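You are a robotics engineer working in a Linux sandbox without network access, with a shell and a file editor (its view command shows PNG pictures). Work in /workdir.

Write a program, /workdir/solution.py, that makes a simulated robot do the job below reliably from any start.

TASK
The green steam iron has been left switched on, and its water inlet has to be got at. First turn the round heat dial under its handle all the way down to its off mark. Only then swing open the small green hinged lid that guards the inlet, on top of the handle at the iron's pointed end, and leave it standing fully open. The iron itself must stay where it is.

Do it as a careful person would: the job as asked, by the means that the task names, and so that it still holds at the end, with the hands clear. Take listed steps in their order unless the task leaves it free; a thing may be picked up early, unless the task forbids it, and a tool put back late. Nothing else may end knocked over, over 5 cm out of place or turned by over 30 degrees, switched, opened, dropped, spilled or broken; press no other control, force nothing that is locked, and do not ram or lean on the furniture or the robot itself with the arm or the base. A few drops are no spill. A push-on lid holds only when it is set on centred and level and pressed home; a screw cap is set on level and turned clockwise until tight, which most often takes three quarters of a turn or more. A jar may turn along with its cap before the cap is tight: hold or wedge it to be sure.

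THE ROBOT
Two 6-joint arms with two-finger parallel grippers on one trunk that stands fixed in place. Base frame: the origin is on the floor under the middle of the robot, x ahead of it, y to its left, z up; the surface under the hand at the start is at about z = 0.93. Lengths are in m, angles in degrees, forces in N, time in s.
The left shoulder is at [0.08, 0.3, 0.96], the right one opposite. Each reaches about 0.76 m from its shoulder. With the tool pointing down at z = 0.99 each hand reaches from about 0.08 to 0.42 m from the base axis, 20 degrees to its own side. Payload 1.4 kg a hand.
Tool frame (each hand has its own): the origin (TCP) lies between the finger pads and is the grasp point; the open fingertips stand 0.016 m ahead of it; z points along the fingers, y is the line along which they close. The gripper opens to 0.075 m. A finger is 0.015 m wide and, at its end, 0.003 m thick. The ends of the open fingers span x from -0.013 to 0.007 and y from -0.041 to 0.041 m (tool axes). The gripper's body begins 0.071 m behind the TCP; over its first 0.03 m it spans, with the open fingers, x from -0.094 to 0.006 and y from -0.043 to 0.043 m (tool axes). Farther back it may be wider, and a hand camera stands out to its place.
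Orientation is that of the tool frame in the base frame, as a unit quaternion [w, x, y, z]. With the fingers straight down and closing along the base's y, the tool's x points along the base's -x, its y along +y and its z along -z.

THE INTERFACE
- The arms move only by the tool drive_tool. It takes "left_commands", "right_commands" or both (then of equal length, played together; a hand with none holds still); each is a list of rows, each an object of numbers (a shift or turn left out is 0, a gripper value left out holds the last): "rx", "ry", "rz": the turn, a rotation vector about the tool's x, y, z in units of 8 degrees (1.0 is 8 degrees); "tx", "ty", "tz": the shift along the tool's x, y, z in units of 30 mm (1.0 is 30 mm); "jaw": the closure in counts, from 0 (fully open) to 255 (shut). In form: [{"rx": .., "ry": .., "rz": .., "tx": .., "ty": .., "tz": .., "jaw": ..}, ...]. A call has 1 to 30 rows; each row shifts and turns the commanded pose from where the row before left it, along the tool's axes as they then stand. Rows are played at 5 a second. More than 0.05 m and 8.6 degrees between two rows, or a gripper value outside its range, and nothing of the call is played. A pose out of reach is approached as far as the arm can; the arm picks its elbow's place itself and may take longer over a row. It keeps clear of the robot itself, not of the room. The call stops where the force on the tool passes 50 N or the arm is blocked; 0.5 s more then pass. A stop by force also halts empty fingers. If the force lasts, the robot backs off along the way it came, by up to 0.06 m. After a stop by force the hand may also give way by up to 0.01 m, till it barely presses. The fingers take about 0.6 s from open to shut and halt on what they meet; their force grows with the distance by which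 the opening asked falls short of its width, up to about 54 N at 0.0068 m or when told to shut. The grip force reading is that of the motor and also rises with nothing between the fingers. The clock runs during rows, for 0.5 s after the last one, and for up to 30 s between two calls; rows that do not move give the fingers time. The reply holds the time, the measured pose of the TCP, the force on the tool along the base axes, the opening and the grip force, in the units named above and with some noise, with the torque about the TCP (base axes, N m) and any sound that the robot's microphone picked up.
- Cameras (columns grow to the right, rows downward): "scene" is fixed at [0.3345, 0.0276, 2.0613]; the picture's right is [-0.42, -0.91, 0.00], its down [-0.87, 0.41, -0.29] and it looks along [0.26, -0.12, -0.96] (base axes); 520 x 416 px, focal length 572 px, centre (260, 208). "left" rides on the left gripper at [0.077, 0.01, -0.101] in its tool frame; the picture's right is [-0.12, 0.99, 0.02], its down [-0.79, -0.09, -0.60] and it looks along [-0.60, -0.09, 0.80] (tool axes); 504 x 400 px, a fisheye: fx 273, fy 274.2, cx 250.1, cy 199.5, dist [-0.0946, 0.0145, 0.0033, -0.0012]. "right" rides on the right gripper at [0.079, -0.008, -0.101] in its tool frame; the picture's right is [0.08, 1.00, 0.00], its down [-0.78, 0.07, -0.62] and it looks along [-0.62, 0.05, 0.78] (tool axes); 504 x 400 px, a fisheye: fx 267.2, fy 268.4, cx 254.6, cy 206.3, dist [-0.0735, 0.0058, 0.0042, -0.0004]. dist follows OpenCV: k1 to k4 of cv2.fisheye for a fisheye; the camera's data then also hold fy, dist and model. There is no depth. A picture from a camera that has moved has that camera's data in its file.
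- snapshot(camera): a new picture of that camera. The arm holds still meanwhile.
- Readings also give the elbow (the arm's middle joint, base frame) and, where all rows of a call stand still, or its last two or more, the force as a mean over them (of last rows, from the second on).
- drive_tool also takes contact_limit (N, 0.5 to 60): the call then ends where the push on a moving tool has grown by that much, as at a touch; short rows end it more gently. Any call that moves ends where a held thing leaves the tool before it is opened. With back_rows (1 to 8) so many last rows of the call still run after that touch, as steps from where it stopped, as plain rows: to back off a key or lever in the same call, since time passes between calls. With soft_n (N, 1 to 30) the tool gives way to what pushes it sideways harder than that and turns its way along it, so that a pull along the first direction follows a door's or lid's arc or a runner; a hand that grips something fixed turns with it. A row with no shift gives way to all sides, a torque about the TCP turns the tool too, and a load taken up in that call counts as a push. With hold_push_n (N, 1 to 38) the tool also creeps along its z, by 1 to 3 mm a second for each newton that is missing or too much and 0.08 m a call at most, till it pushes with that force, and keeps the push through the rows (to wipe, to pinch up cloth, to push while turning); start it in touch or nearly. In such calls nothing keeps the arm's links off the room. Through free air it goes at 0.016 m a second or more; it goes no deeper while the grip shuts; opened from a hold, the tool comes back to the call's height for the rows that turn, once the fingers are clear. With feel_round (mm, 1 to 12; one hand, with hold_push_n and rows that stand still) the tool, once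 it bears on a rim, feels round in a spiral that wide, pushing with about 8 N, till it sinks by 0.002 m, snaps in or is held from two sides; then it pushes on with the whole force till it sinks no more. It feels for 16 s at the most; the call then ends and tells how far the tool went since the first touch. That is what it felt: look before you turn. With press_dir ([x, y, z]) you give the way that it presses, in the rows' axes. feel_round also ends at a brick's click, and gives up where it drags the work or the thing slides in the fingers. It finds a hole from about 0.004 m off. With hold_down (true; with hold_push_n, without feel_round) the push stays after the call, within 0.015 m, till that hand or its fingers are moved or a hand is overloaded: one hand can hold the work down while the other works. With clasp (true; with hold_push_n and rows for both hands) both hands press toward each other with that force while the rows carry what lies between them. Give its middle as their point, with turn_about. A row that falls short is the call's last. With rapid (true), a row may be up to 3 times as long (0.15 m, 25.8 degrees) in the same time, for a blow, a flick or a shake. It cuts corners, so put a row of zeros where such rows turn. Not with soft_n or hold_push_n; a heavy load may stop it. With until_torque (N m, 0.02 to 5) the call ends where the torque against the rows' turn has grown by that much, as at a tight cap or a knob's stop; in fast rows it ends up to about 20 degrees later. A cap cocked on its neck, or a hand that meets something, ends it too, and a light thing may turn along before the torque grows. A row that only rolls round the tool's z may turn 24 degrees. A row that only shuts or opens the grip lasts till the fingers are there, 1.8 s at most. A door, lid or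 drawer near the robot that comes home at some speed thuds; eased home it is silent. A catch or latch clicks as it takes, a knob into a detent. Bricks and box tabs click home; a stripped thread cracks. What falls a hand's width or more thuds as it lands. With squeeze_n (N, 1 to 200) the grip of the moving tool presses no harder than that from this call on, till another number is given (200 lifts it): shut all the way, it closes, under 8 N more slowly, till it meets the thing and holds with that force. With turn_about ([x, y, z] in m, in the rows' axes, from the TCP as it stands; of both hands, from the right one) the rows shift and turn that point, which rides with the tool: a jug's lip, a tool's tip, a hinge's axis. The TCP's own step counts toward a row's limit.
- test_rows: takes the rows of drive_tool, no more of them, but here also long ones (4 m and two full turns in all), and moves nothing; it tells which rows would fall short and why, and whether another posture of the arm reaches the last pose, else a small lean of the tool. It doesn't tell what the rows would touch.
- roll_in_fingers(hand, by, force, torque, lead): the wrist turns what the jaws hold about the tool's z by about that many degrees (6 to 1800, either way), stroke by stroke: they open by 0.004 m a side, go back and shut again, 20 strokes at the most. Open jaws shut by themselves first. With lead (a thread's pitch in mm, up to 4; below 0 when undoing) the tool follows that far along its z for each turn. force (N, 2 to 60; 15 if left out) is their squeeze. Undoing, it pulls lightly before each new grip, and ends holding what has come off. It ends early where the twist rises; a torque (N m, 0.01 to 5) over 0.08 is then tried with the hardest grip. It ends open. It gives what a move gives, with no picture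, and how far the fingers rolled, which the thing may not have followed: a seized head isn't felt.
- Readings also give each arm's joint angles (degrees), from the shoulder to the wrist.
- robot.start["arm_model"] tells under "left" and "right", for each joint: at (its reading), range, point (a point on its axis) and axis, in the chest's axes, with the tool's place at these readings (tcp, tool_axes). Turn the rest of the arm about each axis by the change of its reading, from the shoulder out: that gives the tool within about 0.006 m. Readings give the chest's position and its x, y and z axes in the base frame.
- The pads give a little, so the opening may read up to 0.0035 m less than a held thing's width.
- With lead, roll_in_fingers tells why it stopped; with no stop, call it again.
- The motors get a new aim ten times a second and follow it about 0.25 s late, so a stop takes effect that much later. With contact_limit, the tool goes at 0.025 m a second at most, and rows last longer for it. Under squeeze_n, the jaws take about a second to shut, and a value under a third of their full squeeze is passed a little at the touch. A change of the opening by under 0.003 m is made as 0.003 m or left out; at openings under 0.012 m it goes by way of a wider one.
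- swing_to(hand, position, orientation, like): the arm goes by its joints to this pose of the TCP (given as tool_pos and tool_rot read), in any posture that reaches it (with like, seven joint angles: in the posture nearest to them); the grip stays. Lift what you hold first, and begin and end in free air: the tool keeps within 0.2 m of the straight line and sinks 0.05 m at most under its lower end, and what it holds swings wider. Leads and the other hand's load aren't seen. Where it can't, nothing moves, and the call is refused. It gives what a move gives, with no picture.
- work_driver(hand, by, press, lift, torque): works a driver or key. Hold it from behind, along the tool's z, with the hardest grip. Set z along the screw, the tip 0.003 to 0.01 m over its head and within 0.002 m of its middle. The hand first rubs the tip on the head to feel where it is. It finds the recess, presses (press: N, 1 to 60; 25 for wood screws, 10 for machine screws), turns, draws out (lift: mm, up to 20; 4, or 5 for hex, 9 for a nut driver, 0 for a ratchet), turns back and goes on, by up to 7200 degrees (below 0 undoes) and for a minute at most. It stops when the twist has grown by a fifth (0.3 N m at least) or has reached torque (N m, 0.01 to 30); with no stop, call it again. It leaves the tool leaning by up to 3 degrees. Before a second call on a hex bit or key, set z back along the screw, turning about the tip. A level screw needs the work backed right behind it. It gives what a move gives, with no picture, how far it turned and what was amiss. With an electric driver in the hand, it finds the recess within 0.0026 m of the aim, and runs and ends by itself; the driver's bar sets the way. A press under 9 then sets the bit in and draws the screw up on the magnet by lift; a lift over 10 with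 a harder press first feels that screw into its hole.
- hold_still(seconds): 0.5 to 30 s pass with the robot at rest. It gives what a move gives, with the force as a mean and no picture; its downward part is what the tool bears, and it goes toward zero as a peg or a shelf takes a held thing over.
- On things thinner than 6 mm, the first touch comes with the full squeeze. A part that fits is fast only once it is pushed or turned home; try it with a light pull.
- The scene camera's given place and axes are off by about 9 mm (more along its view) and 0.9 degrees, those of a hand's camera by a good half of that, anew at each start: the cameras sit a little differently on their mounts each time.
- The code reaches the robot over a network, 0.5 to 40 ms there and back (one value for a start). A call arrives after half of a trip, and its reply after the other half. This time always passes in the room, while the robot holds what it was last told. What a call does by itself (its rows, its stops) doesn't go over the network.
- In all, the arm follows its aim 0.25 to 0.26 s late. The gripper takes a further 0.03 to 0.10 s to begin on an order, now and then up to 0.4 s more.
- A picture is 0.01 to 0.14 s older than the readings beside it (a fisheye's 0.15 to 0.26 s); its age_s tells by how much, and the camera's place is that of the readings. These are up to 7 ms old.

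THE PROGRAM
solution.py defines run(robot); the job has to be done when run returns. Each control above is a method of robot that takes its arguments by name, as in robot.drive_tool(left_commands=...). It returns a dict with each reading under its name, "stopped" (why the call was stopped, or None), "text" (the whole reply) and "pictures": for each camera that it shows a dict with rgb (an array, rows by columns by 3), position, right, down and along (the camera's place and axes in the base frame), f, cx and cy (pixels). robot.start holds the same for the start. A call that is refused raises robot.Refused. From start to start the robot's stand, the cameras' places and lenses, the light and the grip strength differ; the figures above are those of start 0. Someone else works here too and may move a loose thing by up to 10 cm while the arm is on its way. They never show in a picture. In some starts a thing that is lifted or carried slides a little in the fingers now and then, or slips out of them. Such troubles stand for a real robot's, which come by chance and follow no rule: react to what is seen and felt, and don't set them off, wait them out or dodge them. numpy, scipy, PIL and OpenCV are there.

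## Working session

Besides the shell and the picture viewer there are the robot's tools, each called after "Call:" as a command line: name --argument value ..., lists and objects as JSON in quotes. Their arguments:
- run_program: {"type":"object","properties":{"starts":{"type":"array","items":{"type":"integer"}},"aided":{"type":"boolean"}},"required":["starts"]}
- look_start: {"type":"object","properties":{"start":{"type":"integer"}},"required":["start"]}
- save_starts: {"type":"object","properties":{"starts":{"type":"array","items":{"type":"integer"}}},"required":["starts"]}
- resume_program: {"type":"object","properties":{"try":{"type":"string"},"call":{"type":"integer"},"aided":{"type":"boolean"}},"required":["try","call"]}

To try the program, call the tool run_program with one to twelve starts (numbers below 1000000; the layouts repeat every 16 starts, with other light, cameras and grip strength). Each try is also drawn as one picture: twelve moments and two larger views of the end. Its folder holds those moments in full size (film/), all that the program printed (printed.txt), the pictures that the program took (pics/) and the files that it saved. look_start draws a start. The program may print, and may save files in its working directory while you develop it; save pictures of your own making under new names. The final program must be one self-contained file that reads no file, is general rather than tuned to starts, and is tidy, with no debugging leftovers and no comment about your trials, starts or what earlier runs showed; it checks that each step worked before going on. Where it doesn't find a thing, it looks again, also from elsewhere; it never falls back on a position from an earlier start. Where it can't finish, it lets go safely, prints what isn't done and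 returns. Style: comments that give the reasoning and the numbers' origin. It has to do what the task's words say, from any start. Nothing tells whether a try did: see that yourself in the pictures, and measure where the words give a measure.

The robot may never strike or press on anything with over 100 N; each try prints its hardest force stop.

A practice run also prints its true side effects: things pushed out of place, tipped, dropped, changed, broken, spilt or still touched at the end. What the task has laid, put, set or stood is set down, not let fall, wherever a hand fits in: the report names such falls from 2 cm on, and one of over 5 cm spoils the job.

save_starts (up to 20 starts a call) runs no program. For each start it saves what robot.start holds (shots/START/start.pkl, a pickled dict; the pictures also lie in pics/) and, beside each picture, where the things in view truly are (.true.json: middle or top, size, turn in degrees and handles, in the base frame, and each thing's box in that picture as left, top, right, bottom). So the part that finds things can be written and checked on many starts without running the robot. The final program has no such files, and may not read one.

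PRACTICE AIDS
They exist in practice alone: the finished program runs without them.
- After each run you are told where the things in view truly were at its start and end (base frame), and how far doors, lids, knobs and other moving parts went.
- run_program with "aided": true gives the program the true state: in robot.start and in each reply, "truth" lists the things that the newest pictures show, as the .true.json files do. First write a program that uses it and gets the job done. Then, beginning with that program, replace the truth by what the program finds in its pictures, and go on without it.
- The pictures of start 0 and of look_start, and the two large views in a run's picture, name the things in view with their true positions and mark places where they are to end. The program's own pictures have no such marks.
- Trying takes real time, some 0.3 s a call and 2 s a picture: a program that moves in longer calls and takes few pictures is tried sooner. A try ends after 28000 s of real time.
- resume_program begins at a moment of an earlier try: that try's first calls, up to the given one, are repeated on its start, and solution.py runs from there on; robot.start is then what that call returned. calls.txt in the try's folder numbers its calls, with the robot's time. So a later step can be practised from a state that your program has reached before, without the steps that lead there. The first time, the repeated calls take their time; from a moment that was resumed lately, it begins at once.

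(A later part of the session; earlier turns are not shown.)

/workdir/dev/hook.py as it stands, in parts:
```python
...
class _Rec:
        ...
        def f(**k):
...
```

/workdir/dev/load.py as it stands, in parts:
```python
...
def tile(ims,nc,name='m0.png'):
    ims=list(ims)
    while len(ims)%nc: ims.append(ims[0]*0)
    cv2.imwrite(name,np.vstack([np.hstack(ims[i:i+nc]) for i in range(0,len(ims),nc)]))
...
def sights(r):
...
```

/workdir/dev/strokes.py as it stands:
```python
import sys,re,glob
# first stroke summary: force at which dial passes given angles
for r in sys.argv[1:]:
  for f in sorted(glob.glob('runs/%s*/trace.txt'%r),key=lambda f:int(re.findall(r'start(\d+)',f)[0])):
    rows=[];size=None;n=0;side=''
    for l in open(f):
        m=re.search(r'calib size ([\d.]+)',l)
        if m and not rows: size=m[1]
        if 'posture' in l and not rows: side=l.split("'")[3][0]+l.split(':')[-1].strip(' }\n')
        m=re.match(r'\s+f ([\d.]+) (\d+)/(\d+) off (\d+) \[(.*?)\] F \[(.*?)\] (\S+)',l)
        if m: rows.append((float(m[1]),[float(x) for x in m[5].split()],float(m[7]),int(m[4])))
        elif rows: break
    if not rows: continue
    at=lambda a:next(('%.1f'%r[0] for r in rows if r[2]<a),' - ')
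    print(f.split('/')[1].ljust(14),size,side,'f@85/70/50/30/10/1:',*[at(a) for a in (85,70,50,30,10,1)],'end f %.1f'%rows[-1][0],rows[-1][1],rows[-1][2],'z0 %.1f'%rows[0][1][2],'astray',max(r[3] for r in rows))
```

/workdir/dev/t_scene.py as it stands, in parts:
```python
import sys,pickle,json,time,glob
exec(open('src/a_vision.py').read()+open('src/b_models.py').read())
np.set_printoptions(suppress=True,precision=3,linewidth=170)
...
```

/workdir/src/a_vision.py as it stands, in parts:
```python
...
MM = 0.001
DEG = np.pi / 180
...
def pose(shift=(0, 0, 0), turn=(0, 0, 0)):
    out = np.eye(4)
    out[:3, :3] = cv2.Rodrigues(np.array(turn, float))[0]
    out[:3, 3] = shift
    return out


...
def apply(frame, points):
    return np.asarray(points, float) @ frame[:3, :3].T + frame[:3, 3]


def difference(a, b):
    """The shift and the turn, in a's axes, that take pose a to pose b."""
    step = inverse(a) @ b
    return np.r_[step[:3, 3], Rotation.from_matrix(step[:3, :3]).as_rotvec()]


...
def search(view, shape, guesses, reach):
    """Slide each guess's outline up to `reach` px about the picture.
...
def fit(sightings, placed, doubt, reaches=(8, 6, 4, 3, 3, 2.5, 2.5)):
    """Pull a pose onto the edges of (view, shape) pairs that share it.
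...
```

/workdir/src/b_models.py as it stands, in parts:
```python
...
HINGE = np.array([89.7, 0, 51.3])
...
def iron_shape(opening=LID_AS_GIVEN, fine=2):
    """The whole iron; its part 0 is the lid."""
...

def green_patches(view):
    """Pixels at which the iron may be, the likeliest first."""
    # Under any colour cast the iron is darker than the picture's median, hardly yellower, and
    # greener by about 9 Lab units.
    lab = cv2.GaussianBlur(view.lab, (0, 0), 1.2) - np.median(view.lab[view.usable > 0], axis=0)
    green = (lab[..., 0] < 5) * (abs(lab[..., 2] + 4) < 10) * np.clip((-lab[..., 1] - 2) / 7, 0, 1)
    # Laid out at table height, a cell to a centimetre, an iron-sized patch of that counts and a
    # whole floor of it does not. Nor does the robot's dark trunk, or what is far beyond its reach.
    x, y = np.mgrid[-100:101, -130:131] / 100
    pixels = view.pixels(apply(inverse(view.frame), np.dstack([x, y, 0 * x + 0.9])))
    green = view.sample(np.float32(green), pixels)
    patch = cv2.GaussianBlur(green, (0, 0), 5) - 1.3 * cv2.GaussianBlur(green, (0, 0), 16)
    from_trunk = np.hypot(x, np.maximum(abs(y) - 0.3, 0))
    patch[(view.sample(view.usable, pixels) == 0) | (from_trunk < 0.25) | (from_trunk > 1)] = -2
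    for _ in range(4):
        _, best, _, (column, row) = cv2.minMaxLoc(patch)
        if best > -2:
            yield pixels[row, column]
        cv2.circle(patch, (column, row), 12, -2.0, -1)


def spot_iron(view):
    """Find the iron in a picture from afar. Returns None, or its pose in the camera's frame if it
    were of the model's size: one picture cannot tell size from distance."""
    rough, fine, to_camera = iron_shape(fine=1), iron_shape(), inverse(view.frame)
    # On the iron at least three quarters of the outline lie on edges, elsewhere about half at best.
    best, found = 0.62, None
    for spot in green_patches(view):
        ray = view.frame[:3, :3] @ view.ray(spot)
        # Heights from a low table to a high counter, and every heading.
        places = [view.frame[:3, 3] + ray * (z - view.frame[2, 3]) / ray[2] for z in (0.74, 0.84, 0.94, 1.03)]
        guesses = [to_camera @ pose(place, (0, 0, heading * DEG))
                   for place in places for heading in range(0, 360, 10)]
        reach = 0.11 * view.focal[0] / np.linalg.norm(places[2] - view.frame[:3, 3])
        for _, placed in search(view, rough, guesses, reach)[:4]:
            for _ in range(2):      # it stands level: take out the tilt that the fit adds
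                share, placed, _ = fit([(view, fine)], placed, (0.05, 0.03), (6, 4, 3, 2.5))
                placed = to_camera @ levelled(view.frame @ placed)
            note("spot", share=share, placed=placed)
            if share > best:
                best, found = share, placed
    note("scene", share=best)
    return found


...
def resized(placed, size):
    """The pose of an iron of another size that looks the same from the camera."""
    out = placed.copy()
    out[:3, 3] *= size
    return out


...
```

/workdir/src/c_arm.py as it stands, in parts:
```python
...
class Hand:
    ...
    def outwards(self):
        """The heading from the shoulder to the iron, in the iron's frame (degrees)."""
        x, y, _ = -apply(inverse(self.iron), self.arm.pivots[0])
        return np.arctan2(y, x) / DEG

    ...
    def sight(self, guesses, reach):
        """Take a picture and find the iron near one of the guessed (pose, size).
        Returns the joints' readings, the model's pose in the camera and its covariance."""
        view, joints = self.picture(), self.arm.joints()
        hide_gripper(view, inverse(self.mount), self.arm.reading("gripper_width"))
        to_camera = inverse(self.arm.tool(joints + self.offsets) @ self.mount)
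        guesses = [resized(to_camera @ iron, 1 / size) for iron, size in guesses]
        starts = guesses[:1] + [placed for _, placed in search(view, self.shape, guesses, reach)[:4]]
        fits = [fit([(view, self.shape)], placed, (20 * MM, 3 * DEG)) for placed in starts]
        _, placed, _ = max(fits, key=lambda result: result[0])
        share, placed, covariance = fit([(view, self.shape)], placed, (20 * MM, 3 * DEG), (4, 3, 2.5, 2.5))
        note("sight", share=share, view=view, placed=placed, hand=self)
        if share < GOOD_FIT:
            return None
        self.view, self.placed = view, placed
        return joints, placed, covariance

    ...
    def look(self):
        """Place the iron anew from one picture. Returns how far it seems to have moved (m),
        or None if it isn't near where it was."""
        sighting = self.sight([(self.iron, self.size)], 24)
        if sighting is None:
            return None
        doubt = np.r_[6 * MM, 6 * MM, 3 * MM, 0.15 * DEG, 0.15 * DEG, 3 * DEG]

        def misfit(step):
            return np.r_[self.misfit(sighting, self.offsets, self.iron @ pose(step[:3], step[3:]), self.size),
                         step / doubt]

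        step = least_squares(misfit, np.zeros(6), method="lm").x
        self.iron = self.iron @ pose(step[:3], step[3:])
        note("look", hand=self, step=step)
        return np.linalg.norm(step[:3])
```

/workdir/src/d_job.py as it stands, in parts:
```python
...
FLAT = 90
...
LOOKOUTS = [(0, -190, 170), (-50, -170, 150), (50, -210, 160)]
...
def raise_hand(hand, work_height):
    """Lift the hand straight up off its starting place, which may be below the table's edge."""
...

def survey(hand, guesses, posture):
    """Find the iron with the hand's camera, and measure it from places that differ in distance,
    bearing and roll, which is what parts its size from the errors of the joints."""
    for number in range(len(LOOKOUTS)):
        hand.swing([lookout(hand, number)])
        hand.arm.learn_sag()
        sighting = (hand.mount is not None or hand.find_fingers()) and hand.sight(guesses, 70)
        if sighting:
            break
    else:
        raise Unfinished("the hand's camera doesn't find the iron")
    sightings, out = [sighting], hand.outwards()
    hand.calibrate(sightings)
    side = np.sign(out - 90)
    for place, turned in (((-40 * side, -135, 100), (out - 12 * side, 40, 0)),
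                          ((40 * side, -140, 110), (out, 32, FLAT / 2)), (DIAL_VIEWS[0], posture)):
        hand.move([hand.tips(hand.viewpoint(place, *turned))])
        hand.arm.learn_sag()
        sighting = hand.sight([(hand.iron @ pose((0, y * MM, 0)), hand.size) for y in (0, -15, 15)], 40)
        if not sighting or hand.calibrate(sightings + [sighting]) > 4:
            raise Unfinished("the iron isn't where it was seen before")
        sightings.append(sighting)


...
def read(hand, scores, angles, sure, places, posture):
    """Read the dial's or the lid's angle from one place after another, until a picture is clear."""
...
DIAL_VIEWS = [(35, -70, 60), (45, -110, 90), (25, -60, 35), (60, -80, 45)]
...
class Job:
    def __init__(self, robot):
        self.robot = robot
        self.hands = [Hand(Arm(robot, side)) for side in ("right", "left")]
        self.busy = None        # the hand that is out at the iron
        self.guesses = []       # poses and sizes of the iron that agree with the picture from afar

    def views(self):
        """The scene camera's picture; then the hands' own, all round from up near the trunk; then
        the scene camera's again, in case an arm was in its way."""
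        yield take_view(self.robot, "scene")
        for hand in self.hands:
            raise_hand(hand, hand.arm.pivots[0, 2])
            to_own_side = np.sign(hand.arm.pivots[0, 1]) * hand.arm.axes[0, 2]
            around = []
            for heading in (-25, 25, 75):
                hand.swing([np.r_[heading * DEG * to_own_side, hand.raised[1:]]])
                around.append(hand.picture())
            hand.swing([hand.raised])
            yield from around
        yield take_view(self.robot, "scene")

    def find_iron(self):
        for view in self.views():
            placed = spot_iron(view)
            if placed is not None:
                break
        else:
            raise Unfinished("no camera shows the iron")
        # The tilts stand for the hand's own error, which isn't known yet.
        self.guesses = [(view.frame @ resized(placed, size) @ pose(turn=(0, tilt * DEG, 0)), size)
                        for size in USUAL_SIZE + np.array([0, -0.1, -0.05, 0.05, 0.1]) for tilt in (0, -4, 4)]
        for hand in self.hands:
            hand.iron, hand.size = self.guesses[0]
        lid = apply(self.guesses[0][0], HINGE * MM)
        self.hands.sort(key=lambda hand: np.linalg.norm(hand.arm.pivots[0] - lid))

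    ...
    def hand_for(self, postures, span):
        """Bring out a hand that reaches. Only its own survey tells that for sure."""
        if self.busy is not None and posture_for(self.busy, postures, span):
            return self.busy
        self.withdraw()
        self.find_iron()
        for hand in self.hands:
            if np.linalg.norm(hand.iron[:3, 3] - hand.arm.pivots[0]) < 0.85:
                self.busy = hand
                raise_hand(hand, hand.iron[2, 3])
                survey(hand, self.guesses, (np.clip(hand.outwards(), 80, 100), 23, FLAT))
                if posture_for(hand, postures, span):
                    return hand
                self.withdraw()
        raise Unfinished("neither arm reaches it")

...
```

Call:
run_program --starts '[103,104,105]' --aided true

```text
start 103: the program ran to its end; ended at 187 s after 123 calls; force stops 0; side effects: none; picture: runs/028_start103/film.png
truly, at the start (base frame, m): iron heat dial middle [0.202, -0.835, 1.012], turned to 90.0 degrees (shut 0.0, open 270.0); iron filler lid middle [0.092, -0.841, 1.058], turned to 15.0 degrees (shut 0.0, open 85.0)
truly, at the end (base frame, m): iron heat dial middle [0.201, -0.835, 1.012], turned to 0.0 degrees (shut 0.0, open 270.0); iron filler lid middle [0.099, -0.841, 1.08], turned to 85.0 degrees (shut 0.0, open 85.0)
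truly, parts that move: iron heat dial turns from 0 (shut) to 270 (open) degrees: 90 at the start, -0 to 90 on the way, 0 at the end; iron filler lid turns from 0 (shut) to 85 (open) degrees: 15 at the start, 14.8 to 85 on the way, 85 at the end; iron steam button slides from 0 (shut) to 5 (open) mm: -0 at the start, -0 to -0 on the way, -0 at the end; iron spray button slides from 0 (shut) to 5 (open) mm: -0 at the start, -0 to -0 on the way, -0 at the end
TROUBLE {'why': 'no camera shows the iron'}
The dial is off and the lid stands fully open.

start 104: the program ran to its end; ended at 147 s after 118 calls; force stops 0; side effects: none; picture: runs/028_start104/film.png
truly, at the start (base frame, m): iron heat dial middle [0.697, -0.048, 0.966], turned to 90.0 degrees (shut 0.0, open 270.0); iron filler lid middle [0.685, -0.154, 1.01], turned to 15.0 degrees (shut 0.0, open 85.0)
truly, at the end (base frame, m): iron heat dial middle [0.698, -0.048, 0.966], turned to 0.0 degrees (shut 0.0, open 270.0); iron filler lid middle [0.686, -0.146, 1.032], turned to 85.0 degrees (shut 0.0, open 85.0)
truly, parts that move: iron heat dial turns from 0 (shut) to 270 (open) degrees: 90 at the start, -0 to 90 on the way, 0 at the end; iron filler lid turns from 0 (shut) to 85 (open) degrees: 15 at the start, 14.8 to 85 on the way, 85 at the end; iron steam button slides from 0 (shut) to 5 (open) mm: -0 at the start, -0 to -0 on the way, -0 at the end; iron spray button slides from 0 (shut) to 5 (open) mm: -0 at the start, -0 to -0 on the way, -0 at the end
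The dial is off and the lid stands fully open.

start 105: the program ran to its end; ended at 223 s after 152 calls; force stops 0; side effects: none; picture: runs/028_start105/film.png
truly, at the start (base frame, m): iron heat dial middle [0.722, 0.036, 0.886], turned to 90.0 degrees (shut 0.0, open 270.0); iron filler lid middle [0.719, -0.062, 0.926], turned to 15.0 degrees (shut 0.0, open 85.0); measuring jug middle [0.548, -0.244, 0.896], turned 61.0 degrees; mobile phone middle [0.548, 0.602, 0.832], turned -125.0 degrees; steam iron middle [0.722, 0.02, 0.886], turned -92.0 degrees; iron cord middle [0.838, 0.286, 0.865]; iron steam button middle [0.721, 0.001, 0.943], slid to -0.0 (shut 0.0, open 0.004)
truly, at the end (base frame, m): iron heat dial middle [0.724, 0.035, 0.886], turned to 0.0 degrees (shut 0.0, open 270.0); iron filler lid middle [0.72, -0.055, 0.946], turned to 85.0 degrees (shut 0.0, open 85.0); measuring jug middle [0.548, -0.244, 0.896], turned 61.0 degrees; mobile phone middle [0.548, 0.602, 0.832], turned -125.0 degrees
truly, parts that move: iron heat dial turns from 0 (shut) to 270 (open) degrees: 90 at the start, -0 to 90 on the way, 0 at the end; iron filler lid turns from 0 (shut) to 85 (open) degrees: 15 at the start, 14.8 to 85 on the way, 85 at the end; iron steam button slides from 0 (shut) to 4 (open) mm: -0 at the start, -0 to -0 on the way, -0 at the end; iron spray button slides from 0 (shut) to 4 (open) mm: -0 at the start, -0 to -0 on the way, -0 at the end
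TROUBLE {'why': "the iron isn't where it was seen before"}
The dial is off and the lid stands fully open.
```

```bash
cd /workdir && for s in 103 104 105; do grep -v "^    f \|^     \[" runs/028_start$s/trace.txt | grep -n "scene\|TROUBLE\|TEXT\|STOP\|calib" | sed -E 's/ +/ /g' | cut -c1-170; echo; done; python dev/strokes.py 028 | cut -c1-140; cat > /tmp/v.py <<'E'
exec(open('/workdir/dev/load.py').read())
ims=[]
for s in (103,105):
    L=pickle.load(open('runs/028_start%d/log.pkl'%s,'rb'))['log']
    P=[o['pictures'][k['camera']]['rgb'] for a,k,o in L if a=='snapshot' and k['camera']!='scene'][:4]
    ims+=[cv2.resize(p[...,::-1],(320,250),interpolation=cv2.INTER_AREA) for p in P]
tile(ims,4)
E
python /tmp/v.py
```

```text
1: scene {'share': 0.62}
2: scene {'share': 0.62}
3: scene {'share': 0.62}
4: scene {'share': 0.62}
5: scene {'share': 0.62}
6: scene {'share': 0.62}
7: scene {'share': 0.62}
8: scene {'share': 0.62}
9: TROUBLE {'why': 'no camera shows the iron'}
10: scene {'share': 0.62}
11: scene {'share': 0.62}
12: scene {'share': 0.62}
13: scene {'share': 0.704}
14: [s1 c32 0.75] [ 3.8 -169.5 178.2] calib size 0.950 off [-0. 0.2 0.3 1.9 0.6 -1.8] iron [ 196.3 -823.6 1024.7] hd -178.1 tilt [-0.1 0.1] misfit [0.4]
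15: [s2 c34 0.72] [ -38.7 -136.9 100.9] calib size 0.990 off [ 0. 0.2 0.3 2. 1.5 -1.4] iron [ 191.6 -837.3 1016.5] hd -178.7 tilt [-0. 0.1] misfit [0.8 0.5]
16: [s3 c36 0.73] [ 41.9 -143.9 106.3] calib size 0.988 off [-0. 0.2 0.4 1.7 1.4 -1.8] iron [ 192.5 -838. 1017.1] hd -178.2 tilt [0.1 0.1] misfit [0.9 0.8 0.6]
17: [s4 c38 0.71] [ 36.7 -70. 52.9] calib size 0.984 off [-0. 0.3 0.2 1.9 1. -2.5] iron [ 194.8 -836.3 1018.8] hd -177.0 tilt [0.2 0.1] misfit [1.3 1.3 1. 1.6]

1: scene {'share': 0.62}
2: scene {'share': 0.697}
3: [s1 c15 0.80] [ 25.9 -210.7 189.6] calib size 0.950 off [-0. 0.3 0.5 3.1 -0.3 -0.4] iron [685.1 -49.3 970.7] hd -97.2 tilt [-0.1 0.1] misfit [0.6]
4: [s2 c17 0.80] [ -29.4 -148.6 104. ] calib size 0.959 off [-0. 0.1 0.4 3.4 -1.4 -1.1] iron [683.9 -42.8 968.2] hd -95.9 tilt [-0.1 0. ] misfit [0.6 0.5]
5: [s3 c19 0.81] [ 40. -140.5 106.6] calib size 0.959 off [ 0. 0.1 0.3 3.7 -1.1 -0.8] iron [683. -45.4 968.4] hd -96.4 tilt [-0. -0.] misfit [0.7 0.9 0.7]
6: [s4 c21 0.73] [ 35.3 -68.2 61.7] calib size 0.955 off [-0. -0. 0.1 4.2 -1.4 -0.7] iron [679.9 -44.5 968.8] hd -96.2 tilt [-0.2 -0.1] misfit [0.6 0.9 1.1 1.6]

1: scene {'share': 0.62}
2: scene {'share': 0.838}
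3: [s1 c15 0.82] [ 12.3 -174.2 107.6] calib size 0.951 off [-0. -0.2 -0.4 -2.6 -0.4 1.7] iron [755.7 43.3 879.4] hd -93.6 tilt [ 0.1 -0.1] misfit [0.4]
4: [s2 c17 0.87] [ -20.2 -178.6 95.9] calib size 0.880 off [-0. -0.2 -0.4 -2.8 -1.7 0.5] iron [733.4 45. 888.1] hd -91.8 tilt [ 0.1 -0. ] misfit [0.6 0.5]
5: [s3 c19 0.83] [ 41.7 -138.9 108.2] calib size 0.879 off [-0. -0.2 -0.4 -2.8 -2. 0.3] iron [733.1 46.9 888. ] hd -91.4 tilt [ 0. -0.1] misfit [0.7 0.4 0.7]
6: [s4 c21 0.77] [ 33.9 -70. 65.3] calib size 0.881 off [-0. -0.2 -0.3 -2.9 -2.3 0.1] iron [733.4 48. 886.9] hd -91.0 tilt [-0.1 -0. ] misfit [1. 0.7 0.4 1.4]
7: [s5 c30 0.49] [ -30.2 -168.4 108. ] [s6 c32 0.42] [ -88.6 -147.2 81.7] [s7 c34 0.57] [ 21.5 -195.1 102.2] calib size 0.952 off [-0. 0. 0. 0.2 -1.7 3.9] iron [738.7 24.
8: [s8 c36 0.79] [ 65.6 -152.5 89.3] calib size 0.878 off [ 0. 0.6 -0.4 -0.8 1.4 3.5] iron [728. 39.5 880.7] hd -87.8 tilt [0.1 0.4] misfit [9.7 6. ]
9: TROUBLE {'why': "the iron isn't where it was seen before"}
10: scene {'share': 0.62}
11: scene {'share': 0.837}
12: [s9 c47 0.81] [ 26. -181.2 97.3] calib size 0.951 off [-0. -0.2 -0.4 -2.3 -0.5 1.9] iron [755.7 42.7 876.9] hd -93.6 tilt [ 0.1 -0.1] misfit [0.3]
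13: [s10 c49 0.87] [ -21.7 -178.8 96.1] calib size 0.884 off [-0. -0.2 -0.4 -2.6 -1.8 0.7] iron [733.9 45. 886. ] hd -91.9 tilt [ 0. -0.1] misfit [0.7 0.7]
14: [s11 c51 0.82] [ 40. -140.7 105.5] calib size 0.882 off [-0. -0.2 -0.4 -2.8 -2.1 0.3] iron [733.9 46.8 887.2] hd -91.4 tilt [-0. -0.] misfit [0.5 0.6 0.5]
15: [s12 c53 0.77] [ 35. -70.4 64. ] calib size 0.881 off [-0. -0.2 -0.4 -2.8 -2.3 0.1] iron [733.2 47.6 886.8] hd -91.1 tilt [-0.1 -0. ] misfit [0.5 0.8 0.4 1. ]
16: [s13 c57 0.50] [ -16.1 -165.2 111.5] [s14 c59 0.45] [ -72.1 -144.2 87.6] [s15 c61 0.78] [ 62.7 -200.3 90.6] calib size 0.951 off [-0. -0.1 -0.1 -0.7 -0.4 1.2] iron [7
17: [s16 c63 0.76] [ 36.9 -140.3 100.6] calib size 0.890 off [-0. -0. -0.1 -0.8 0.4 2. ] iron [732.1 37.1 883.3] hd -91.9 tilt [-0. -0.] misfit [0.4 0.4]
18: [s17 c65 0.81] [ -43.9 -139.9 107.7] calib size 0.866 off [-0. 0. -0.1 -0.9 0. 1.6] iron [725.1 35. 885.5] hd -92.6 tilt [-0. 0.] misfit [0.6 0.8 0.6]
19: [s18 c67 0.69] [ 31.5 -71.4 66. ] calib size 0.866 off [-0. 0.1 0.4 -1.6 -0.2 1.3] iron [725.9 33.2 883.4] hd -93.2 tilt [-0.1 0. ] misfit [0.9 1.4 0.8 2.1]

028_start103   0.984 r(95, 23, 90) f@85/70/50/30/10/1: 2.8 2.8 1.4 0.0 0.0 0.0 end f 5.2 [-28.3, 3.6, 7.3] -0.0 z0 7.3 astray 7
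028_start104   0.955 r(95, 23, 90) f@85/70/50/30/10/1: 11.8 11.0 10.2 9.8 9.5 9.5 end f 11.5 [-27.3, 4.8, 7.4] -0.0 z0 7.3 astray 3
028_start105   0.866 l(95, 23, 90) f@85/70/50/30/10/1: 3.5 3.5 2.0 2.2 2.2 2.2 end f 4.2 [-28.9, 6.7, 6.7] -0.0 z0 7.2 astray 6
```

View /workdir/m0.png

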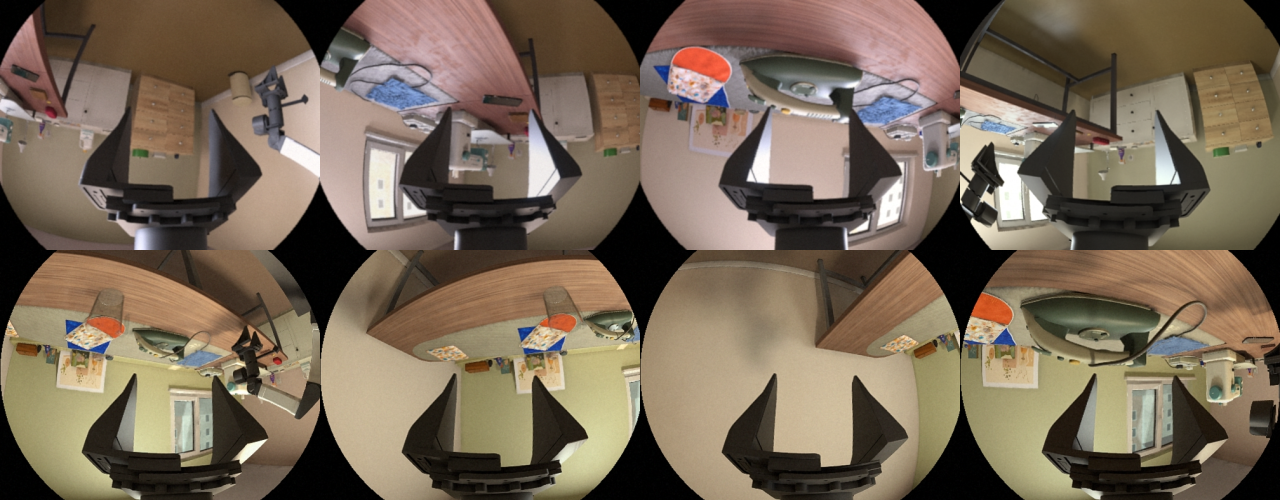

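```bash
cd /workdir && python - <<'E'
s=open('src/d_job.py').read()
def rep(a,b):
    global s
    assert s.count(a)==1,a
    s=s.replace(a,b)
rep("def survey(hand, guesses, posture):","def survey(hand):")
rep('''    for number in range(len(LOOKOUTS)):
''','''    # The iron may be nearer or farther, lower or higher than thought, and the hand rolled a little.
    guesses = [pose((0, y * MM, z * MM), (0, tilt * DEG, 0))
               for y in (0, -35, 35, -70, 70) for z in (0, -45, 45, -90, 90) for tilt in (0, -4, 4)]
    for number in range(len(LOOKOUTS)):
''')
rep("hand.sight(guesses, 70)","hand.sight(guesses, 90)")
rep("""                          ((40 * side, -140, 110), (out, 32, FLAT / 2)), (DIAL_VIEWS[0], posture)):""",
"""                          ((40 * side, -140, 110), (out, 32, FLAT / 2)),
                          (DIAL_VIEWS[0], (np.clip(out, 80, 100), 23, FLAT))):""")
rep("hand.sight([(hand.iron @ pose((0, y * MM, 0)), hand.size) for y in (0, -15, 15)], 40)","hand.sight([pose((0, y * MM, 0)) for y in (0, -15, 15)], 40)")
rep("        self.guesses = []       # poses and sizes of the iron that agree with the picture from afar\n","")
a=s.index("        # The tilts stand for the hand's own error"); b=s.index("        self.hands.sort(")
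s=s[:a]+'''        for hand in self.hands:
            hand.iron = view.frame @ resized(placed, hand.size)
        lid = apply(self.hands[0].iron, HINGE * MM)
'''+s[b:]
rep("survey(hand, self.guesses, (np.clip(hand.outwards(), 80, 100), 23, FLAT))","survey(hand)")
rep("raise_hand(hand, hand.arm.pivots[0, 2])","raise_hand(hand, WORK_HEIGHTS[-2])")
open('src/d_job.py','w').write(s)
s=open('src/c_arm.py').read()
rep('''find the iron near one of the guessed (pose, size).''','''find the iron near one of the guesses, which are poses in its own frame.''')
rep("guesses = [resized(to_camera @ iron, 1 / size) for iron, size in guesses]","guesses = [resized(to_camera @ self.iron @ guess, 1 / self.size) for guess in guesses]")
open('src/c_arm.py','w').write(s)
s=open('src/b_models.py').read()
rep("def green_patches(view):","WORK_HEIGHTS = np.arange(0.72, 1.1, 0.05)      # from a low table to a high counter\n\n\ndef green_patches(view):")
rep("        # Heights from a low table to a high counter, and every heading.\n","")
rep("for z in (0.74, 0.84, 0.94, 1.03)]","for z in WORK_HEIGHTS]")
rep("np.linalg.norm(places[2] - view.frame[:3, 3])","np.linalg.norm(np.mean(places, 0) - view.frame[:3, 3])")
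rep("0 * x + 0.9]","0 * x + WORK_HEIGHTS.mean()]")
open('src/b_models.py','w').write(s)
E
cat > dev/t_first.py <<'E'
exec(open('/workdir/dev/load.py').read())
from multiprocessing import Pool
cv2.setNumThreads(1)
guesses = [pose((0, y * MM, z * MM), (0, tilt * DEG, 0)) for y in (0, -35, 35, -70, 70) for z in (0, -45, 45, -90, 90) for tilt in (0, -4, 4)]
shape=iron_shape()
def one(r):
    try: k,v,o,t=next(sights(r))
    except Exception: return []
    if o['share']<.6: return []
    rng=np.random.default_rng(1); out=[]
    for n in range(4):
        e=rng.uniform(-1,1,6)*[70,70,100,4,6,6]
        P=o['placed']@pose(e[:3]*MM,e[3:]*DEG); t0=time.time()
        G=[P@g for g in guesses]
        starts=G[:1]+[p for _,p in search(v,shape,G,90)[:4]]
        fits=[fit([(v,shape)],p,(20*MM,3*DEG)) for p in starts]
        _,p,_=max(fits,key=lambda x:x[0]); sh,p,_=fit([(v,shape)],p,(20*MM,3*DEG),(4,3,2.5,2.5))
        out.append((r,round(sh,2),round(o['share'],2),round(np.linalg.norm(difference(o['placed'],p)[:3])/MM,1),e.round().tolist(),round(time.time()-t0,1)))
    return out
R=[f.split('/')[1] for f in sorted(glob.glob('runs/01[1257]_*/log.pkl')+glob.glob('runs/02[38]_*/log.pkl'))]
with Pool(2) as p: R=sum(p.map(one,R),[])
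print(len(R),R[0]); [print(*r) for r in R if r[3]>4]
E
OMP_NUM_THREADS=1 timeout 570 python dev/t_first.py
```

```text
132 ('011_start2', 0.77, 0.77, np.float64(0.0), [2.0, 63.0, -71.0, 4.0, -2.0, -1.0], 0.9)
012_start9 0.57 0.72 9.0 [46.0, -13.0, 10.0, -4.0, 3.0, 0.0] 0.7
012_start9 0.53 0.72 4.3 [-24.0, 40.0, -39.0, -0.0, -4.0, -1.0] 0.7
```

```bash
cd /workdir && grep -n "self.sight(" src/c_arm.py && sed -i 's/self.sight(\[(self.iron, self.size)\], 24)/self.sight([pose()], 24)/' src/c_arm.py && cat src/*.py dev/hook.py > solution.py; python -c "import solution"; cat > dev/sum.sh <<'E'
#!/bin/bash
cd /workdir
python dev/strokes.py $1 | cut -c1-125 | while read l; do d=${l%% *}; echo "$l | reads $(grep -c 'read {' runs/$d/trace.txt) txt $(grep -c 'TEXT\|STOPPED' runs/$d/trace.txt) minshare $(grep -o '\[s[0-9]* c[0-9]* [0-9.]*' runs/$d/trace.txt | awk '{print $3}' | sort | head -1)"; done | sed 's#f@85/70/50/30/10/1:#f#'
E
chmod +x dev/sum.sh
```

```text
306:        sighting = self.sight([(self.iron, self.size)], 24)
```

Call:
run_program --starts '[103,106,107,108,109,110,111,112,113,114,115,121]' --aided true

```text
start 103: the program ran to its end; ended at 120 s after 97 calls; force stops 0; side effects: none; picture: runs/029_start103/film.png
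truly, at the start (base frame, m): iron heat dial middle [0.202, -0.835, 1.012], turned to 90.0 degrees (shut 0.0, open 270.0); iron filler lid middle [0.092, -0.841, 1.058], turned to 15.0 degrees (shut 0.0, open 85.0)
truly, at the end (base frame, m): iron heat dial middle [0.201, -0.835, 1.012], turned to 0.0 degrees (shut 0.0, open 270.0); iron filler lid middle [0.099, -0.841, 1.08], turned to 85.0 degrees (shut 0.0, open 85.0)
truly, parts that move: iron heat dial turns from 0 (shut) to 270 (open) degrees: 90 at the start, -0 to 90 on the way, 0 at the end; iron filler lid turns from 0 (shut) to 85 (open) degrees: 15 at the start, 14.8 to 85 on the way, 85 at the end; iron steam button slides from 0 (shut) to 5 (open) mm: -0 at the start, -0 to -0 on the way, -0 at the end; iron spray button slides from 0 (shut) to 5 (open) mm: -0 at the start, -0 to -0 on the way, -0 at the end
The dial is off and the lid stands fully open.

start 106: the program ran to its end; ended at 114 s after 95 calls; force stops 0; side effects: none; picture: runs/029_start106/film.png
truly, at the start (base frame, m): iron heat dial middle [0.718, -0.054, 0.912], turned to 90.0 degrees (shut 0.0, open 270.0); iron filler lid middle [0.708, -0.153, 0.953], turned to 15.0 degrees (shut 0.0, open 85.0); measuring jug middle [0.521, -0.308, 0.922], turned 132.0 degrees; mobile phone middle [0.61, 0.605, 0.856], turned -104.0 degrees
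truly, at the end (base frame, m): iron heat dial middle [0.718, -0.054, 0.912], turned to 0.0 degrees (shut 0.0, open 270.0); iron filler lid middle [0.709, -0.146, 0.973], turned to 85.0 degrees (shut 0.0, open 85.0); measuring jug middle [0.521, -0.308, 0.922], turned 132.0 degrees; mobile phone middle [0.61, 0.605, 0.856], turned -104.0 degrees
truly, parts that move: iron heat dial turns from 0 (shut) to 270 (open) degrees: 90 at the start, -0 to 90 on the way, 0 at the end; iron filler lid turns from 0 (shut) to 85 (open) degrees: 15 at the start, 14.8 to 85 on the way, 85 at the end; iron steam button slides from 0 (shut) to 4 (open) mm: -0 at the start, -0 to -0 on the way, -0 at the end; iron spray button slides from 0 (shut) to 4 (open) mm: -0 at the start, -0 to -0 on the way, -0 at the end
The dial is off and the lid stands fully open.

start 107: the program ran to its end; ended at 145 s after 120 calls; force stops 0; side effects: none; picture: runs/029_start107/film.png
truly, at the start (base frame, m): iron heat dial middle [0.7, 0.047, 0.996], turned to 90.0 degrees (shut 0.0, open 270.0); iron filler lid middle [0.703, -0.062, 1.041], turned to 15.0 degrees (shut 0.0, open 85.0); measuring jug middle [0.521, -0.344, 1.008], turned 60.0 degrees
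truly, at the end (base frame, m): iron heat dial middle [0.701, 0.047, 0.996], turned to 0.0 degrees (shut 0.0, open 270.0); iron filler lid middle [0.703, -0.054, 1.064], turned to 85.0 degrees (shut 0.0, open 85.0); measuring jug middle [0.521, -0.344, 1.008], turned 60.0 degrees
truly, parts that move: iron heat dial turns from 0 (shut) to 270 (open) degrees: 90 at the start, -0 to 90 on the way, 0 at the end; iron filler lid turns from 0 (shut) to 85 (open) degrees: 15 at the start, 14.7 to 85 on the way, 85 at the end; iron steam button slides from 0 (shut) to 5 (open) mm: -0 at the start, -0 to -0 on the way, -0 at the end; iron spray button slides from 0 (shut) to 5 (open) mm: -0 at the start, -0 to -0 on the way, -0 at the end
The dial is off and the lid stands fully open.

start 108: the program ran to its end; ended at 119 s after 98 calls; force stops 0; side effects: none; picture: runs/029_start108/film.png
truly, at the start (base frame, m): iron heat dial middle [0.66, 0.024, 0.904], turned to 90.0 degrees (shut 0.0, open 270.0); iron filler lid middle [0.661, -0.076, 0.946], turned to 15.0 degrees (shut 0.0, open 85.0); mobile phone middle [0.452, 0.593, 0.849], turned -31.0 degrees; steam iron middle [0.66, 0.007, 0.905], turned -90.0 degrees; iron spray button middle [0.661, -0.039, 0.957], slid to -0.0 (shut 0.0, open 0.004); iron steam button middle [0.661, -0.012, 0.962], slid to -0.0 (shut 0.0, open 0.004); flap pocket middle [0.812, -0.327, 0.849], its own corners [[0.712, -0.164, 0.846], [0.622, -0.304, 0.846], [0.874, -0.481, 0.848], [0.978, -0.319, 0.849]], 100% lying open; iron cord middle [0.828, 0.341, 0.858]; lining piece middle [0.821, 0.415, 0.846], its own corners [[0.667, 0.522, 0.846], [0.688, 0.294, 0.845], [0.964, 0.317, 0.848], [0.945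, 0.54, 0.845]], 96% lying open
truly, at the end (base frame, m): iron heat dial middle [0.661, 0.023, 0.904], turned to 0.0 degrees (shut 0.0, open 270.0); iron filler lid middle [0.661, -0.069, 0.966], turned to 85.0 degrees (shut 0.0, open 85.0); mobile phone middle [0.452, 0.593, 0.849], turned -31.0 degrees; steam iron middle [0.661, 0.007, 0.905], turned -89.0 degrees; iron spray button middle [0.661, -0.039, 0.957], slid to -0.0 (shut 0.0, open 0.004); iron steam button middle [0.661, -0.012, 0.962], slid to -0.0 (shut 0.0, open 0.004); iron cord middle [0.828, 0.341, 0.858]; lining piece middle [0.821, 0.415, 0.846], its own corners [[0.667, 0.522, 0.846], [0.688, 0.294, 0.845], [0.964, 0.317, 0.848], [0.945, 0.54, 0.845]], 96% lying open
truly, parts that move: iron heat dial turns from 0 (shut) to 270 (open) degrees: 90 at the start, -0 to 90 on the way, 0 at the end; iron filler lid turns from 0 (shut) to 85 (open) degrees: 15 at the start, 14.8 to 85 on the way, 85 at the end; iron spray button slides from 0 (shut) to 4 (open) mm: -0 at the start, -0 to -0 on the way, -0 at the end; iron steam button slides from 0 (shut) to 4 (open) mm: -0 at the start, -0 to -0 on the way, -0 at the end
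The dial is off and the lid stands fully open.

start 109: the program ran to its end; ended at 118 s after 95 calls; force stops 0; side effects: none; picture: runs/029_start109/film.png
truly, at the start (base frame, m): iron heat dial middle [0.701, 0.035, 0.989], turned to 90.0 degrees (shut 0.0, open 270.0); iron filler lid middle [0.71, -0.073, 1.033], turned to 15.0 degrees (shut 0.0, open 85.0); measuring jug middle [0.545, -0.277, 1.0], turned -88.0 degrees; mobile phone middle [0.456, 0.711, 0.928], turned -88.0 degrees; wallet middle [0.388, 0.838, 0.934], turned -92.0 degrees
truly, at the end (base frame, m): iron heat dial middle [0.702, 0.034, 0.989], turned to 0.0 degrees (shut 0.0, open 270.0); iron filler lid middle [0.709, -0.065, 1.055], turned to 85.0 degrees (shut 0.0, open 85.0); mobile phone middle [0.456, 0.711, 0.928], turned -88.0 degrees; measuring jug middle [0.545, -0.277, 1.0], turned -88.0 degrees; wallet middle [0.388, 0.838, 0.934], turned -92.0 degrees
truly, parts that move: iron heat dial turns from 0 (shut) to 270 (open) degrees: 90 at the start, -0 to 90 on the way, 0 at the end; iron filler lid turns from 0 (shut) to 85 (open) degrees: 15 at the start, 14.8 to 85 on the way, 85 at the end; iron steam button slides from 0 (shut) to 5 (open) mm: -0 at the start, -0 to -0 on the way, -0 at the end; iron spray button slides from 0 (shut) to 5 (open) mm: -0 at the start, -0 to -0 on the way, -0 at the end
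The dial is off and the lid stands fully open.

start 110: the program ran to its end; ended at 132 s after 107 calls; force stops 0; side effects: none; picture: runs/029_start110/film.png
truly, at the start (base frame, m): iron heat dial middle [0.675, 0.034, 0.976], turned to 90.0 degrees (shut 0.0, open 270.0); iron filler lid middle [0.676, -0.074, 1.02], turned to 15.0 degrees (shut 0.0, open 85.0); measuring jug middle [0.498, -0.396, 0.987], turned -176.0 degrees; mobile phone middle [0.454, 0.699, 0.916], turned -91.0 degrees
truly, at the end (base frame, m): iron heat dial middle [0.675, 0.033, 0.976], turned to 0.0 degrees (shut 0.0, open 270.0); iron filler lid middle [0.676, -0.066, 1.042], turned to 85.0 degrees (shut 0.0, open 85.0); measuring jug middle [0.498, -0.396, 0.987], turned -176.0 degrees; mobile phone middle [0.454, 0.699, 0.916], turned -91.0 degrees
truly, parts that move: iron heat dial turns from 0 (shut) to 270 (open) degrees: 90 at the start, -0 to 90 on the way, 0 at the end; iron filler lid turns from 0 (shut) to 85 (open) degrees: 15 at the start, 14.8 to 85 on the way, 85 at the end; iron steam button slides from 0 (shut) to 5 (open) mm: -0 at the start, -0 to -0 on the way, -0 at the end; iron spray button slides from 0 (shut) to 5 (open) mm: -0 at the start, -0 to -0 on the way, -0 at the end
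The dial is off and the lid stands fully open.

start 111: the program ran to its end; ended at 115 s after 87 calls; force stops 0; side effects: none; picture: runs/029_start111/film.png
truly, at the start (base frame, m): iron heat dial middle [0.689, 0.023, 1.007], turned to 90.0 degrees (shut 0.0, open 270.0); iron filler lid middle [0.695, -0.086, 1.052], turned to 15.0 degrees (shut 0.0, open 85.0); measuring jug middle [0.515, -0.351, 1.019], turned 2.0 degrees; mobile phone middle [0.425, 0.687, 0.946], turned -75.0 degrees
truly, at the end (base frame, m): iron heat dial middle [0.689, 0.023, 1.007], turned to 0.0 degrees (shut 0.0, open 270.0); iron filler lid middle [0.695, -0.078, 1.075], turned to 85.0 degrees (shut 0.0, open 85.0); measuring jug middle [0.515, -0.351, 1.019], turned 2.0 degrees; mobile phone middle [0.425, 0.687, 0.946], turned -75.0 degrees
truly, parts that move: iron heat dial turns from 0 (shut) to 270 (open) degrees: 90 at the start, -0 to 90 on the way, 0 at the end; iron filler lid turns from 0 (shut) to 85 (open) degrees: 15 at the start, 14.9 to 85 on the way, 85 at the end; iron steam button slides from 0 (shut) to 5 (open) mm: -0 at the start, -0 to -0 on the way, -0 at the end; iron spray button slides from 0 (shut) to 5 (open) mm: -0 at the start, -0 to -0 on the way, -0 at the end
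The dial is off and the lid stands fully open.

start 112: the program ran to its end; ended at 129 s after 101 calls; force stops 0; side effects: none; picture: runs/029_start112/film.png
truly, at the start (base frame, m): iron heat dial middle [0.679, -0.029, 0.996], turned to 90.0 degrees (shut 0.0, open 270.0); iron filler lid middle [0.668, -0.138, 1.041], turned to 15.0 degrees (shut 0.0, open 85.0); measuring jug middle [0.442, -0.413, 1.007], turned -46.0 degrees
truly, at the end (base frame, m): iron heat dial middle [0.679, -0.03, 0.996], turned to 0.0 degrees (shut 0.0, open 270.0); iron filler lid middle [0.669, -0.13, 1.064], turned to 85.0 degrees (shut 0.0, open 85.0); measuring jug middle [0.442, -0.413, 1.007], turned -46.0 degrees
truly, parts that move: iron heat dial turns from 0 (shut) to 270 (open) degrees: 90 at the start, -0 to 90 on the way, 0 at the end; iron filler lid turns from 0 (shut) to 85 (open) degrees: 15 at the start, 14.8 to 85 on the way, 85 at the end; iron steam button slides from 0 (shut) to 5 (open) mm: -0 at the start, -0 to -0 on the way, -0 at the end; iron spray button slides from 0 (shut) to 5 (open) mm: -0 at the start, -0 to -0 on the way, -0 at the end
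The dial is off and the lid stands fully open.

start 113: the program ran to its end; ended at 121 s after 101 calls; force stops 0; side effects: none; picture: runs/029_start113/film.png
truly, at the start (base frame, m): iron heat dial middle [0.682, 0.048, 0.913], turned to 90.0 degrees (shut 0.0, open 270.0); iron filler lid middle [0.67, -0.052, 0.954], turned to 15.0 degrees (shut 0.0, open 85.0); steam iron middle [0.68, 0.031, 0.913], turned -96.0 degrees; flap pocket middle [0.791, -0.321, 0.857], its own corners [[0.711, -0.146, 0.854], [0.604, -0.274, 0.854], [0.834, -0.482, 0.856], [0.957, -0.333, 0.857]], 100% lying open; iron spray button middle [0.675, -0.015, 0.965], slid to -0.0 (shut 0.0, open 0.004); mobile phone middle [0.571, 0.675, 0.857], turned -68.0 degrees; iron steam button middle [0.678, 0.012, 0.971], slid to -0.0 (shut 0.0, open 0.004)
truly, at the end (base frame, m): iron heat dial middle [0.682, 0.047, 0.913], turned to 0.0 degrees (shut 0.0, open 270.0); iron filler lid middle [0.671, -0.045, 0.975], turned to 85.0 degrees (shut 0.0, open 85.0); steam iron middle [0.68, 0.031, 0.913], turned -96.0 degrees; mobile phone middle [0.571, 0.675, 0.857], turned -68.0 degrees; iron steam button middle [0.678, 0.012, 0.971], slid to -0.0 (shut 0.0, open 0.004); iron spray button middle [0.675, -0.015, 0.965], slid to -0.0 (shut 0.0, open 0.004)
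truly, parts that move: iron heat dial turns from 0 (shut) to 270 (open) degrees: 90 at the start, -0 to 90 on the way, 0 at the end; iron filler lid turns from 0 (shut) to 85 (open) degrees: 15 at the start, 14.8 to 85 on the way, 85 at the end; iron spray button slides from 0 (shut) to 4 (open) mm: -0 at the start, -0 to -0 on the way, -0 at the end; iron steam button slides from 0 (shut) to 4 (open) mm: -0 at the start, -0 to -0 on the way, -0 at the end
The dial is off and the lid stands fully open.

start 114: the program ran to its end; ended at 120 s after 97 calls; force stops 0; side effects: none; picture: runs/029_start114/film.png
truly, at the start (base frame, m): iron heat dial middle [0.715, -0.021, 0.971], turned to 90.0 degrees (shut 0.0, open 270.0); iron filler lid middle [0.712, -0.127, 1.015], turned to 15.0 degrees (shut 0.0, open 85.0); measuring jug middle [0.515, -0.431, 0.982], turned 137.0 degrees; mobile phone middle [0.474, 0.621, 0.912], turned -88.0 degrees
truly, at the end (base frame, m): iron heat dial middle [0.715, -0.021, 0.971], turned to 0.0 degrees (shut 0.0, open 270.0); iron filler lid middle [0.713, -0.12, 1.037], turned to 85.0 degrees (shut 0.0, open 85.0); mobile phone middle [0.474, 0.621, 0.912], turned -88.0 degrees; measuring jug middle [0.515, -0.431, 0.982], turned 137.0 degrees
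truly, parts that move: iron heat dial turns from 0 (shut) to 270 (open) degrees: 90 at the start, -0 to 90 on the way, 0 at the end; iron filler lid turns from 0 (shut) to 85 (open) degrees: 15 at the start, 14.8 to 85 on the way, 85 at the end; iron steam button slides from 0 (shut) to 5 (open) mm: -0 at the start, -0 to -0 on the way, -0 at the end; iron spray button slides from 0 (shut) to 5 (open) mm: -0 at the start, -0 to -0 on the way, -0 at the end
The dial is off and the lid stands fully open.

start 115: the program ran to its end; ended at 181 s after 150 calls; force stops 0; side effects: none; picture: runs/029_start115/film.png
truly, at the start (base frame, m): iron heat dial middle [0.682, -0.014, 0.965], turned to 90.0 degrees (shut 0.0, open 270.0); iron filler lid middle [0.679, -0.12, 1.009], turned to 15.0 degrees (shut 0.0, open 85.0); measuring jug middle [0.468, -0.415, 0.976], turned 32.0 degrees
truly, at the end (base frame, m): iron heat dial middle [0.683, -0.014, 0.965], turned to 0.0 degrees (shut 0.0, open 270.0); iron filler lid middle [0.679, -0.112, 1.031], turned to 85.0 degrees (shut 0.0, open 85.0); measuring jug middle [0.468, -0.415, 0.976], turned 32.0 degrees
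truly, parts that move: iron heat dial turns from 0 (shut) to 270 (open) degrees: 90 at the start, -0 to 90 on the way, 0 at the end; iron filler lid turns from 0 (shut) to 85 (open) degrees: 15 at the start, 14.6 to 85 on the way, 85 at the end; iron steam button slides from 0 (shut) to 5 (open) mm: -0 at the start, -0 to -0 on the way, -0 at the end; iron spray button slides from 0 (shut) to 5 (open) mm: -0 at the start, -0 to -0 on the way, -0 at the end
The dial is off and the lid stands fully open.

start 121: the program ran to its end; ended at 187 s after 134 calls; force stops 0; side effects: none; picture: runs/029_start121/film.png
truly, at the start (base frame, m): iron heat dial middle [0.722, 0.036, 0.886], turned to 90.0 degrees (shut 0.0, open 270.0); iron filler lid middle [0.719, -0.062, 0.926], turned to 15.0 degrees (shut 0.0, open 85.0); measuring jug middle [0.548, -0.244, 0.896], turned 61.0 degrees; mobile phone middle [0.548, 0.602, 0.832], turned -125.0 degrees; steam iron middle [0.722, 0.02, 0.886], turned -92.0 degrees; iron cord middle [0.838, 0.286, 0.865]; iron steam button middle [0.721, 0.001, 0.943], slid to -0.0 (shut 0.0, open 0.004)
truly, at the end (base frame, m): iron heat dial middle [0.723, 0.035, 0.886], turned to 0.0 degrees (shut 0.0, open 270.0); iron filler lid middle [0.719, -0.055, 0.946], turned to 85.0 degrees (shut 0.0, open 85.0); measuring jug middle [0.548, -0.244, 0.896], turned 61.0 degrees; mobile phone middle [0.548, 0.602, 0.832], turned -125.0 degrees
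truly, parts that move: iron heat dial turns from 0 (shut) to 270 (open) degrees: 90 at the start, -0 to 90 on the way, 0 at the end; iron filler lid turns from 0 (shut) to 85 (open) degrees: 15 at the start, 14.8 to 85 on the way, 85 at the end; iron steam button slides from 0 (shut) to 4 (open) mm: -0 at the start, -0 to -0 on the way, -0 at the end; iron spray button slides from 0 (shut) to 4 (open) mm: -0 at the start, -0 to -0 on the way, -0 at the end
TROUBLE {'why': "the iron isn't where it was seen before"}
The dial is off and the lid stands fully open.
```

```bash
cd /workdir && dev/sum.sh 029
```

```text
029_start103   0.983 r(95, 23, 90) f 2.0 1.5 0.8 0.2 0.2 0.5 end f 4.5 [-29.1, 1.1, 7.3] -0.0 z0 7.3 astray | reads 5 txt 0 minshare 0.65
029_start106   0.891 r(95, 23, 90) f 1.5 3.0 2.5 2.2 2.2 2.2 end f 5.5 [-30.7, -6.2, 7.5] -0.0 z0 7.6 astra | reads 4 txt 0 minshare 0.69
029_start107   0.987 r(95, 23, 90) f 9.2 4.6 3.1 7.3 9.1 9.6 end f 10.6 [-31.3, 6.8, 7.7] -0.0 z0 7.7 astra | reads 4 txt 0 minshare 0.70
029_start108   0.893 r(95, 23, 90) f 2.5 2.2 1.5 0.8 1.2 1.2 end f 4.5 [-30.0, 6.9, 7.4] -0.0 z0 7.6 astray | reads 4 txt 0 minshare 0.59
029_start109   0.967 r(95, 23, 90) f 0.5 1.0 0.2 0.2 0.2 0.5 end f 3.5 [-27.9, 2.1, 7.5] -0.0 z0 7.4 astray | reads 4 txt 0 minshare 0.61
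029_start110   0.963 r(95, 23, 90) f 5.2 5.2 5.0 5.0 5.5 5.5 end f 6.8 [-27.3, 5.5, 7.4] -0.0 z0 7.7 astray | reads 4 txt 0 minshare 0.69
029_start111   0.984 r(95, 23, 90) f 1.8 2.2 1.5 1.0 0.8 0.8 end f 2.2 [-30.0, -8.7, 7.5] -0.0 z0 7.5 astra | reads 4 txt 0 minshare 0.70
029_start112   0.985 r(95, 23, 90) f 3.2 3.5 3.0 2.2 2.5 2.5 end f 6.0 [-27.3, 4.4, 7.4] -0.0 z0 7.5 astray | reads 4 txt 0 minshare 0.63
029_start113   0.897 r(95, 23, 90) f 4.5 4.2 3.5 3.2 3.8 4.0 end f 6.0 [-26.9, 4.0, 7.2] -0.0 z0 7.0 astray | reads 4 txt 0 minshare 0.65
029_start114   0.961 r(95, 23, 90) f 3.0 3.0 1.1 1.1 1.1 1.4 end f 3.9 [-29.0, 6.3, 7.6] -0.0 z0 7.9 astray | reads 4 txt 0 minshare 0.65
029_start115   0.950 r(95, 23, 90) f 12.5 12.2 5.6  -   -   -  end f 7.4 [-28.4, -8.0, 7.3] 33.6 z0 7.1 ast | reads 5 txt 0 minshare 0.68
029_start121   0.875 l(86, 23, 90) f 3.0 3.2 3.5 4.0 3.8 3.8 end f 6.0 [-23.9, 5.7, 7.5] -0.0 z0 7.8 astray | reads 5 txt 0 minshare 0.49
```

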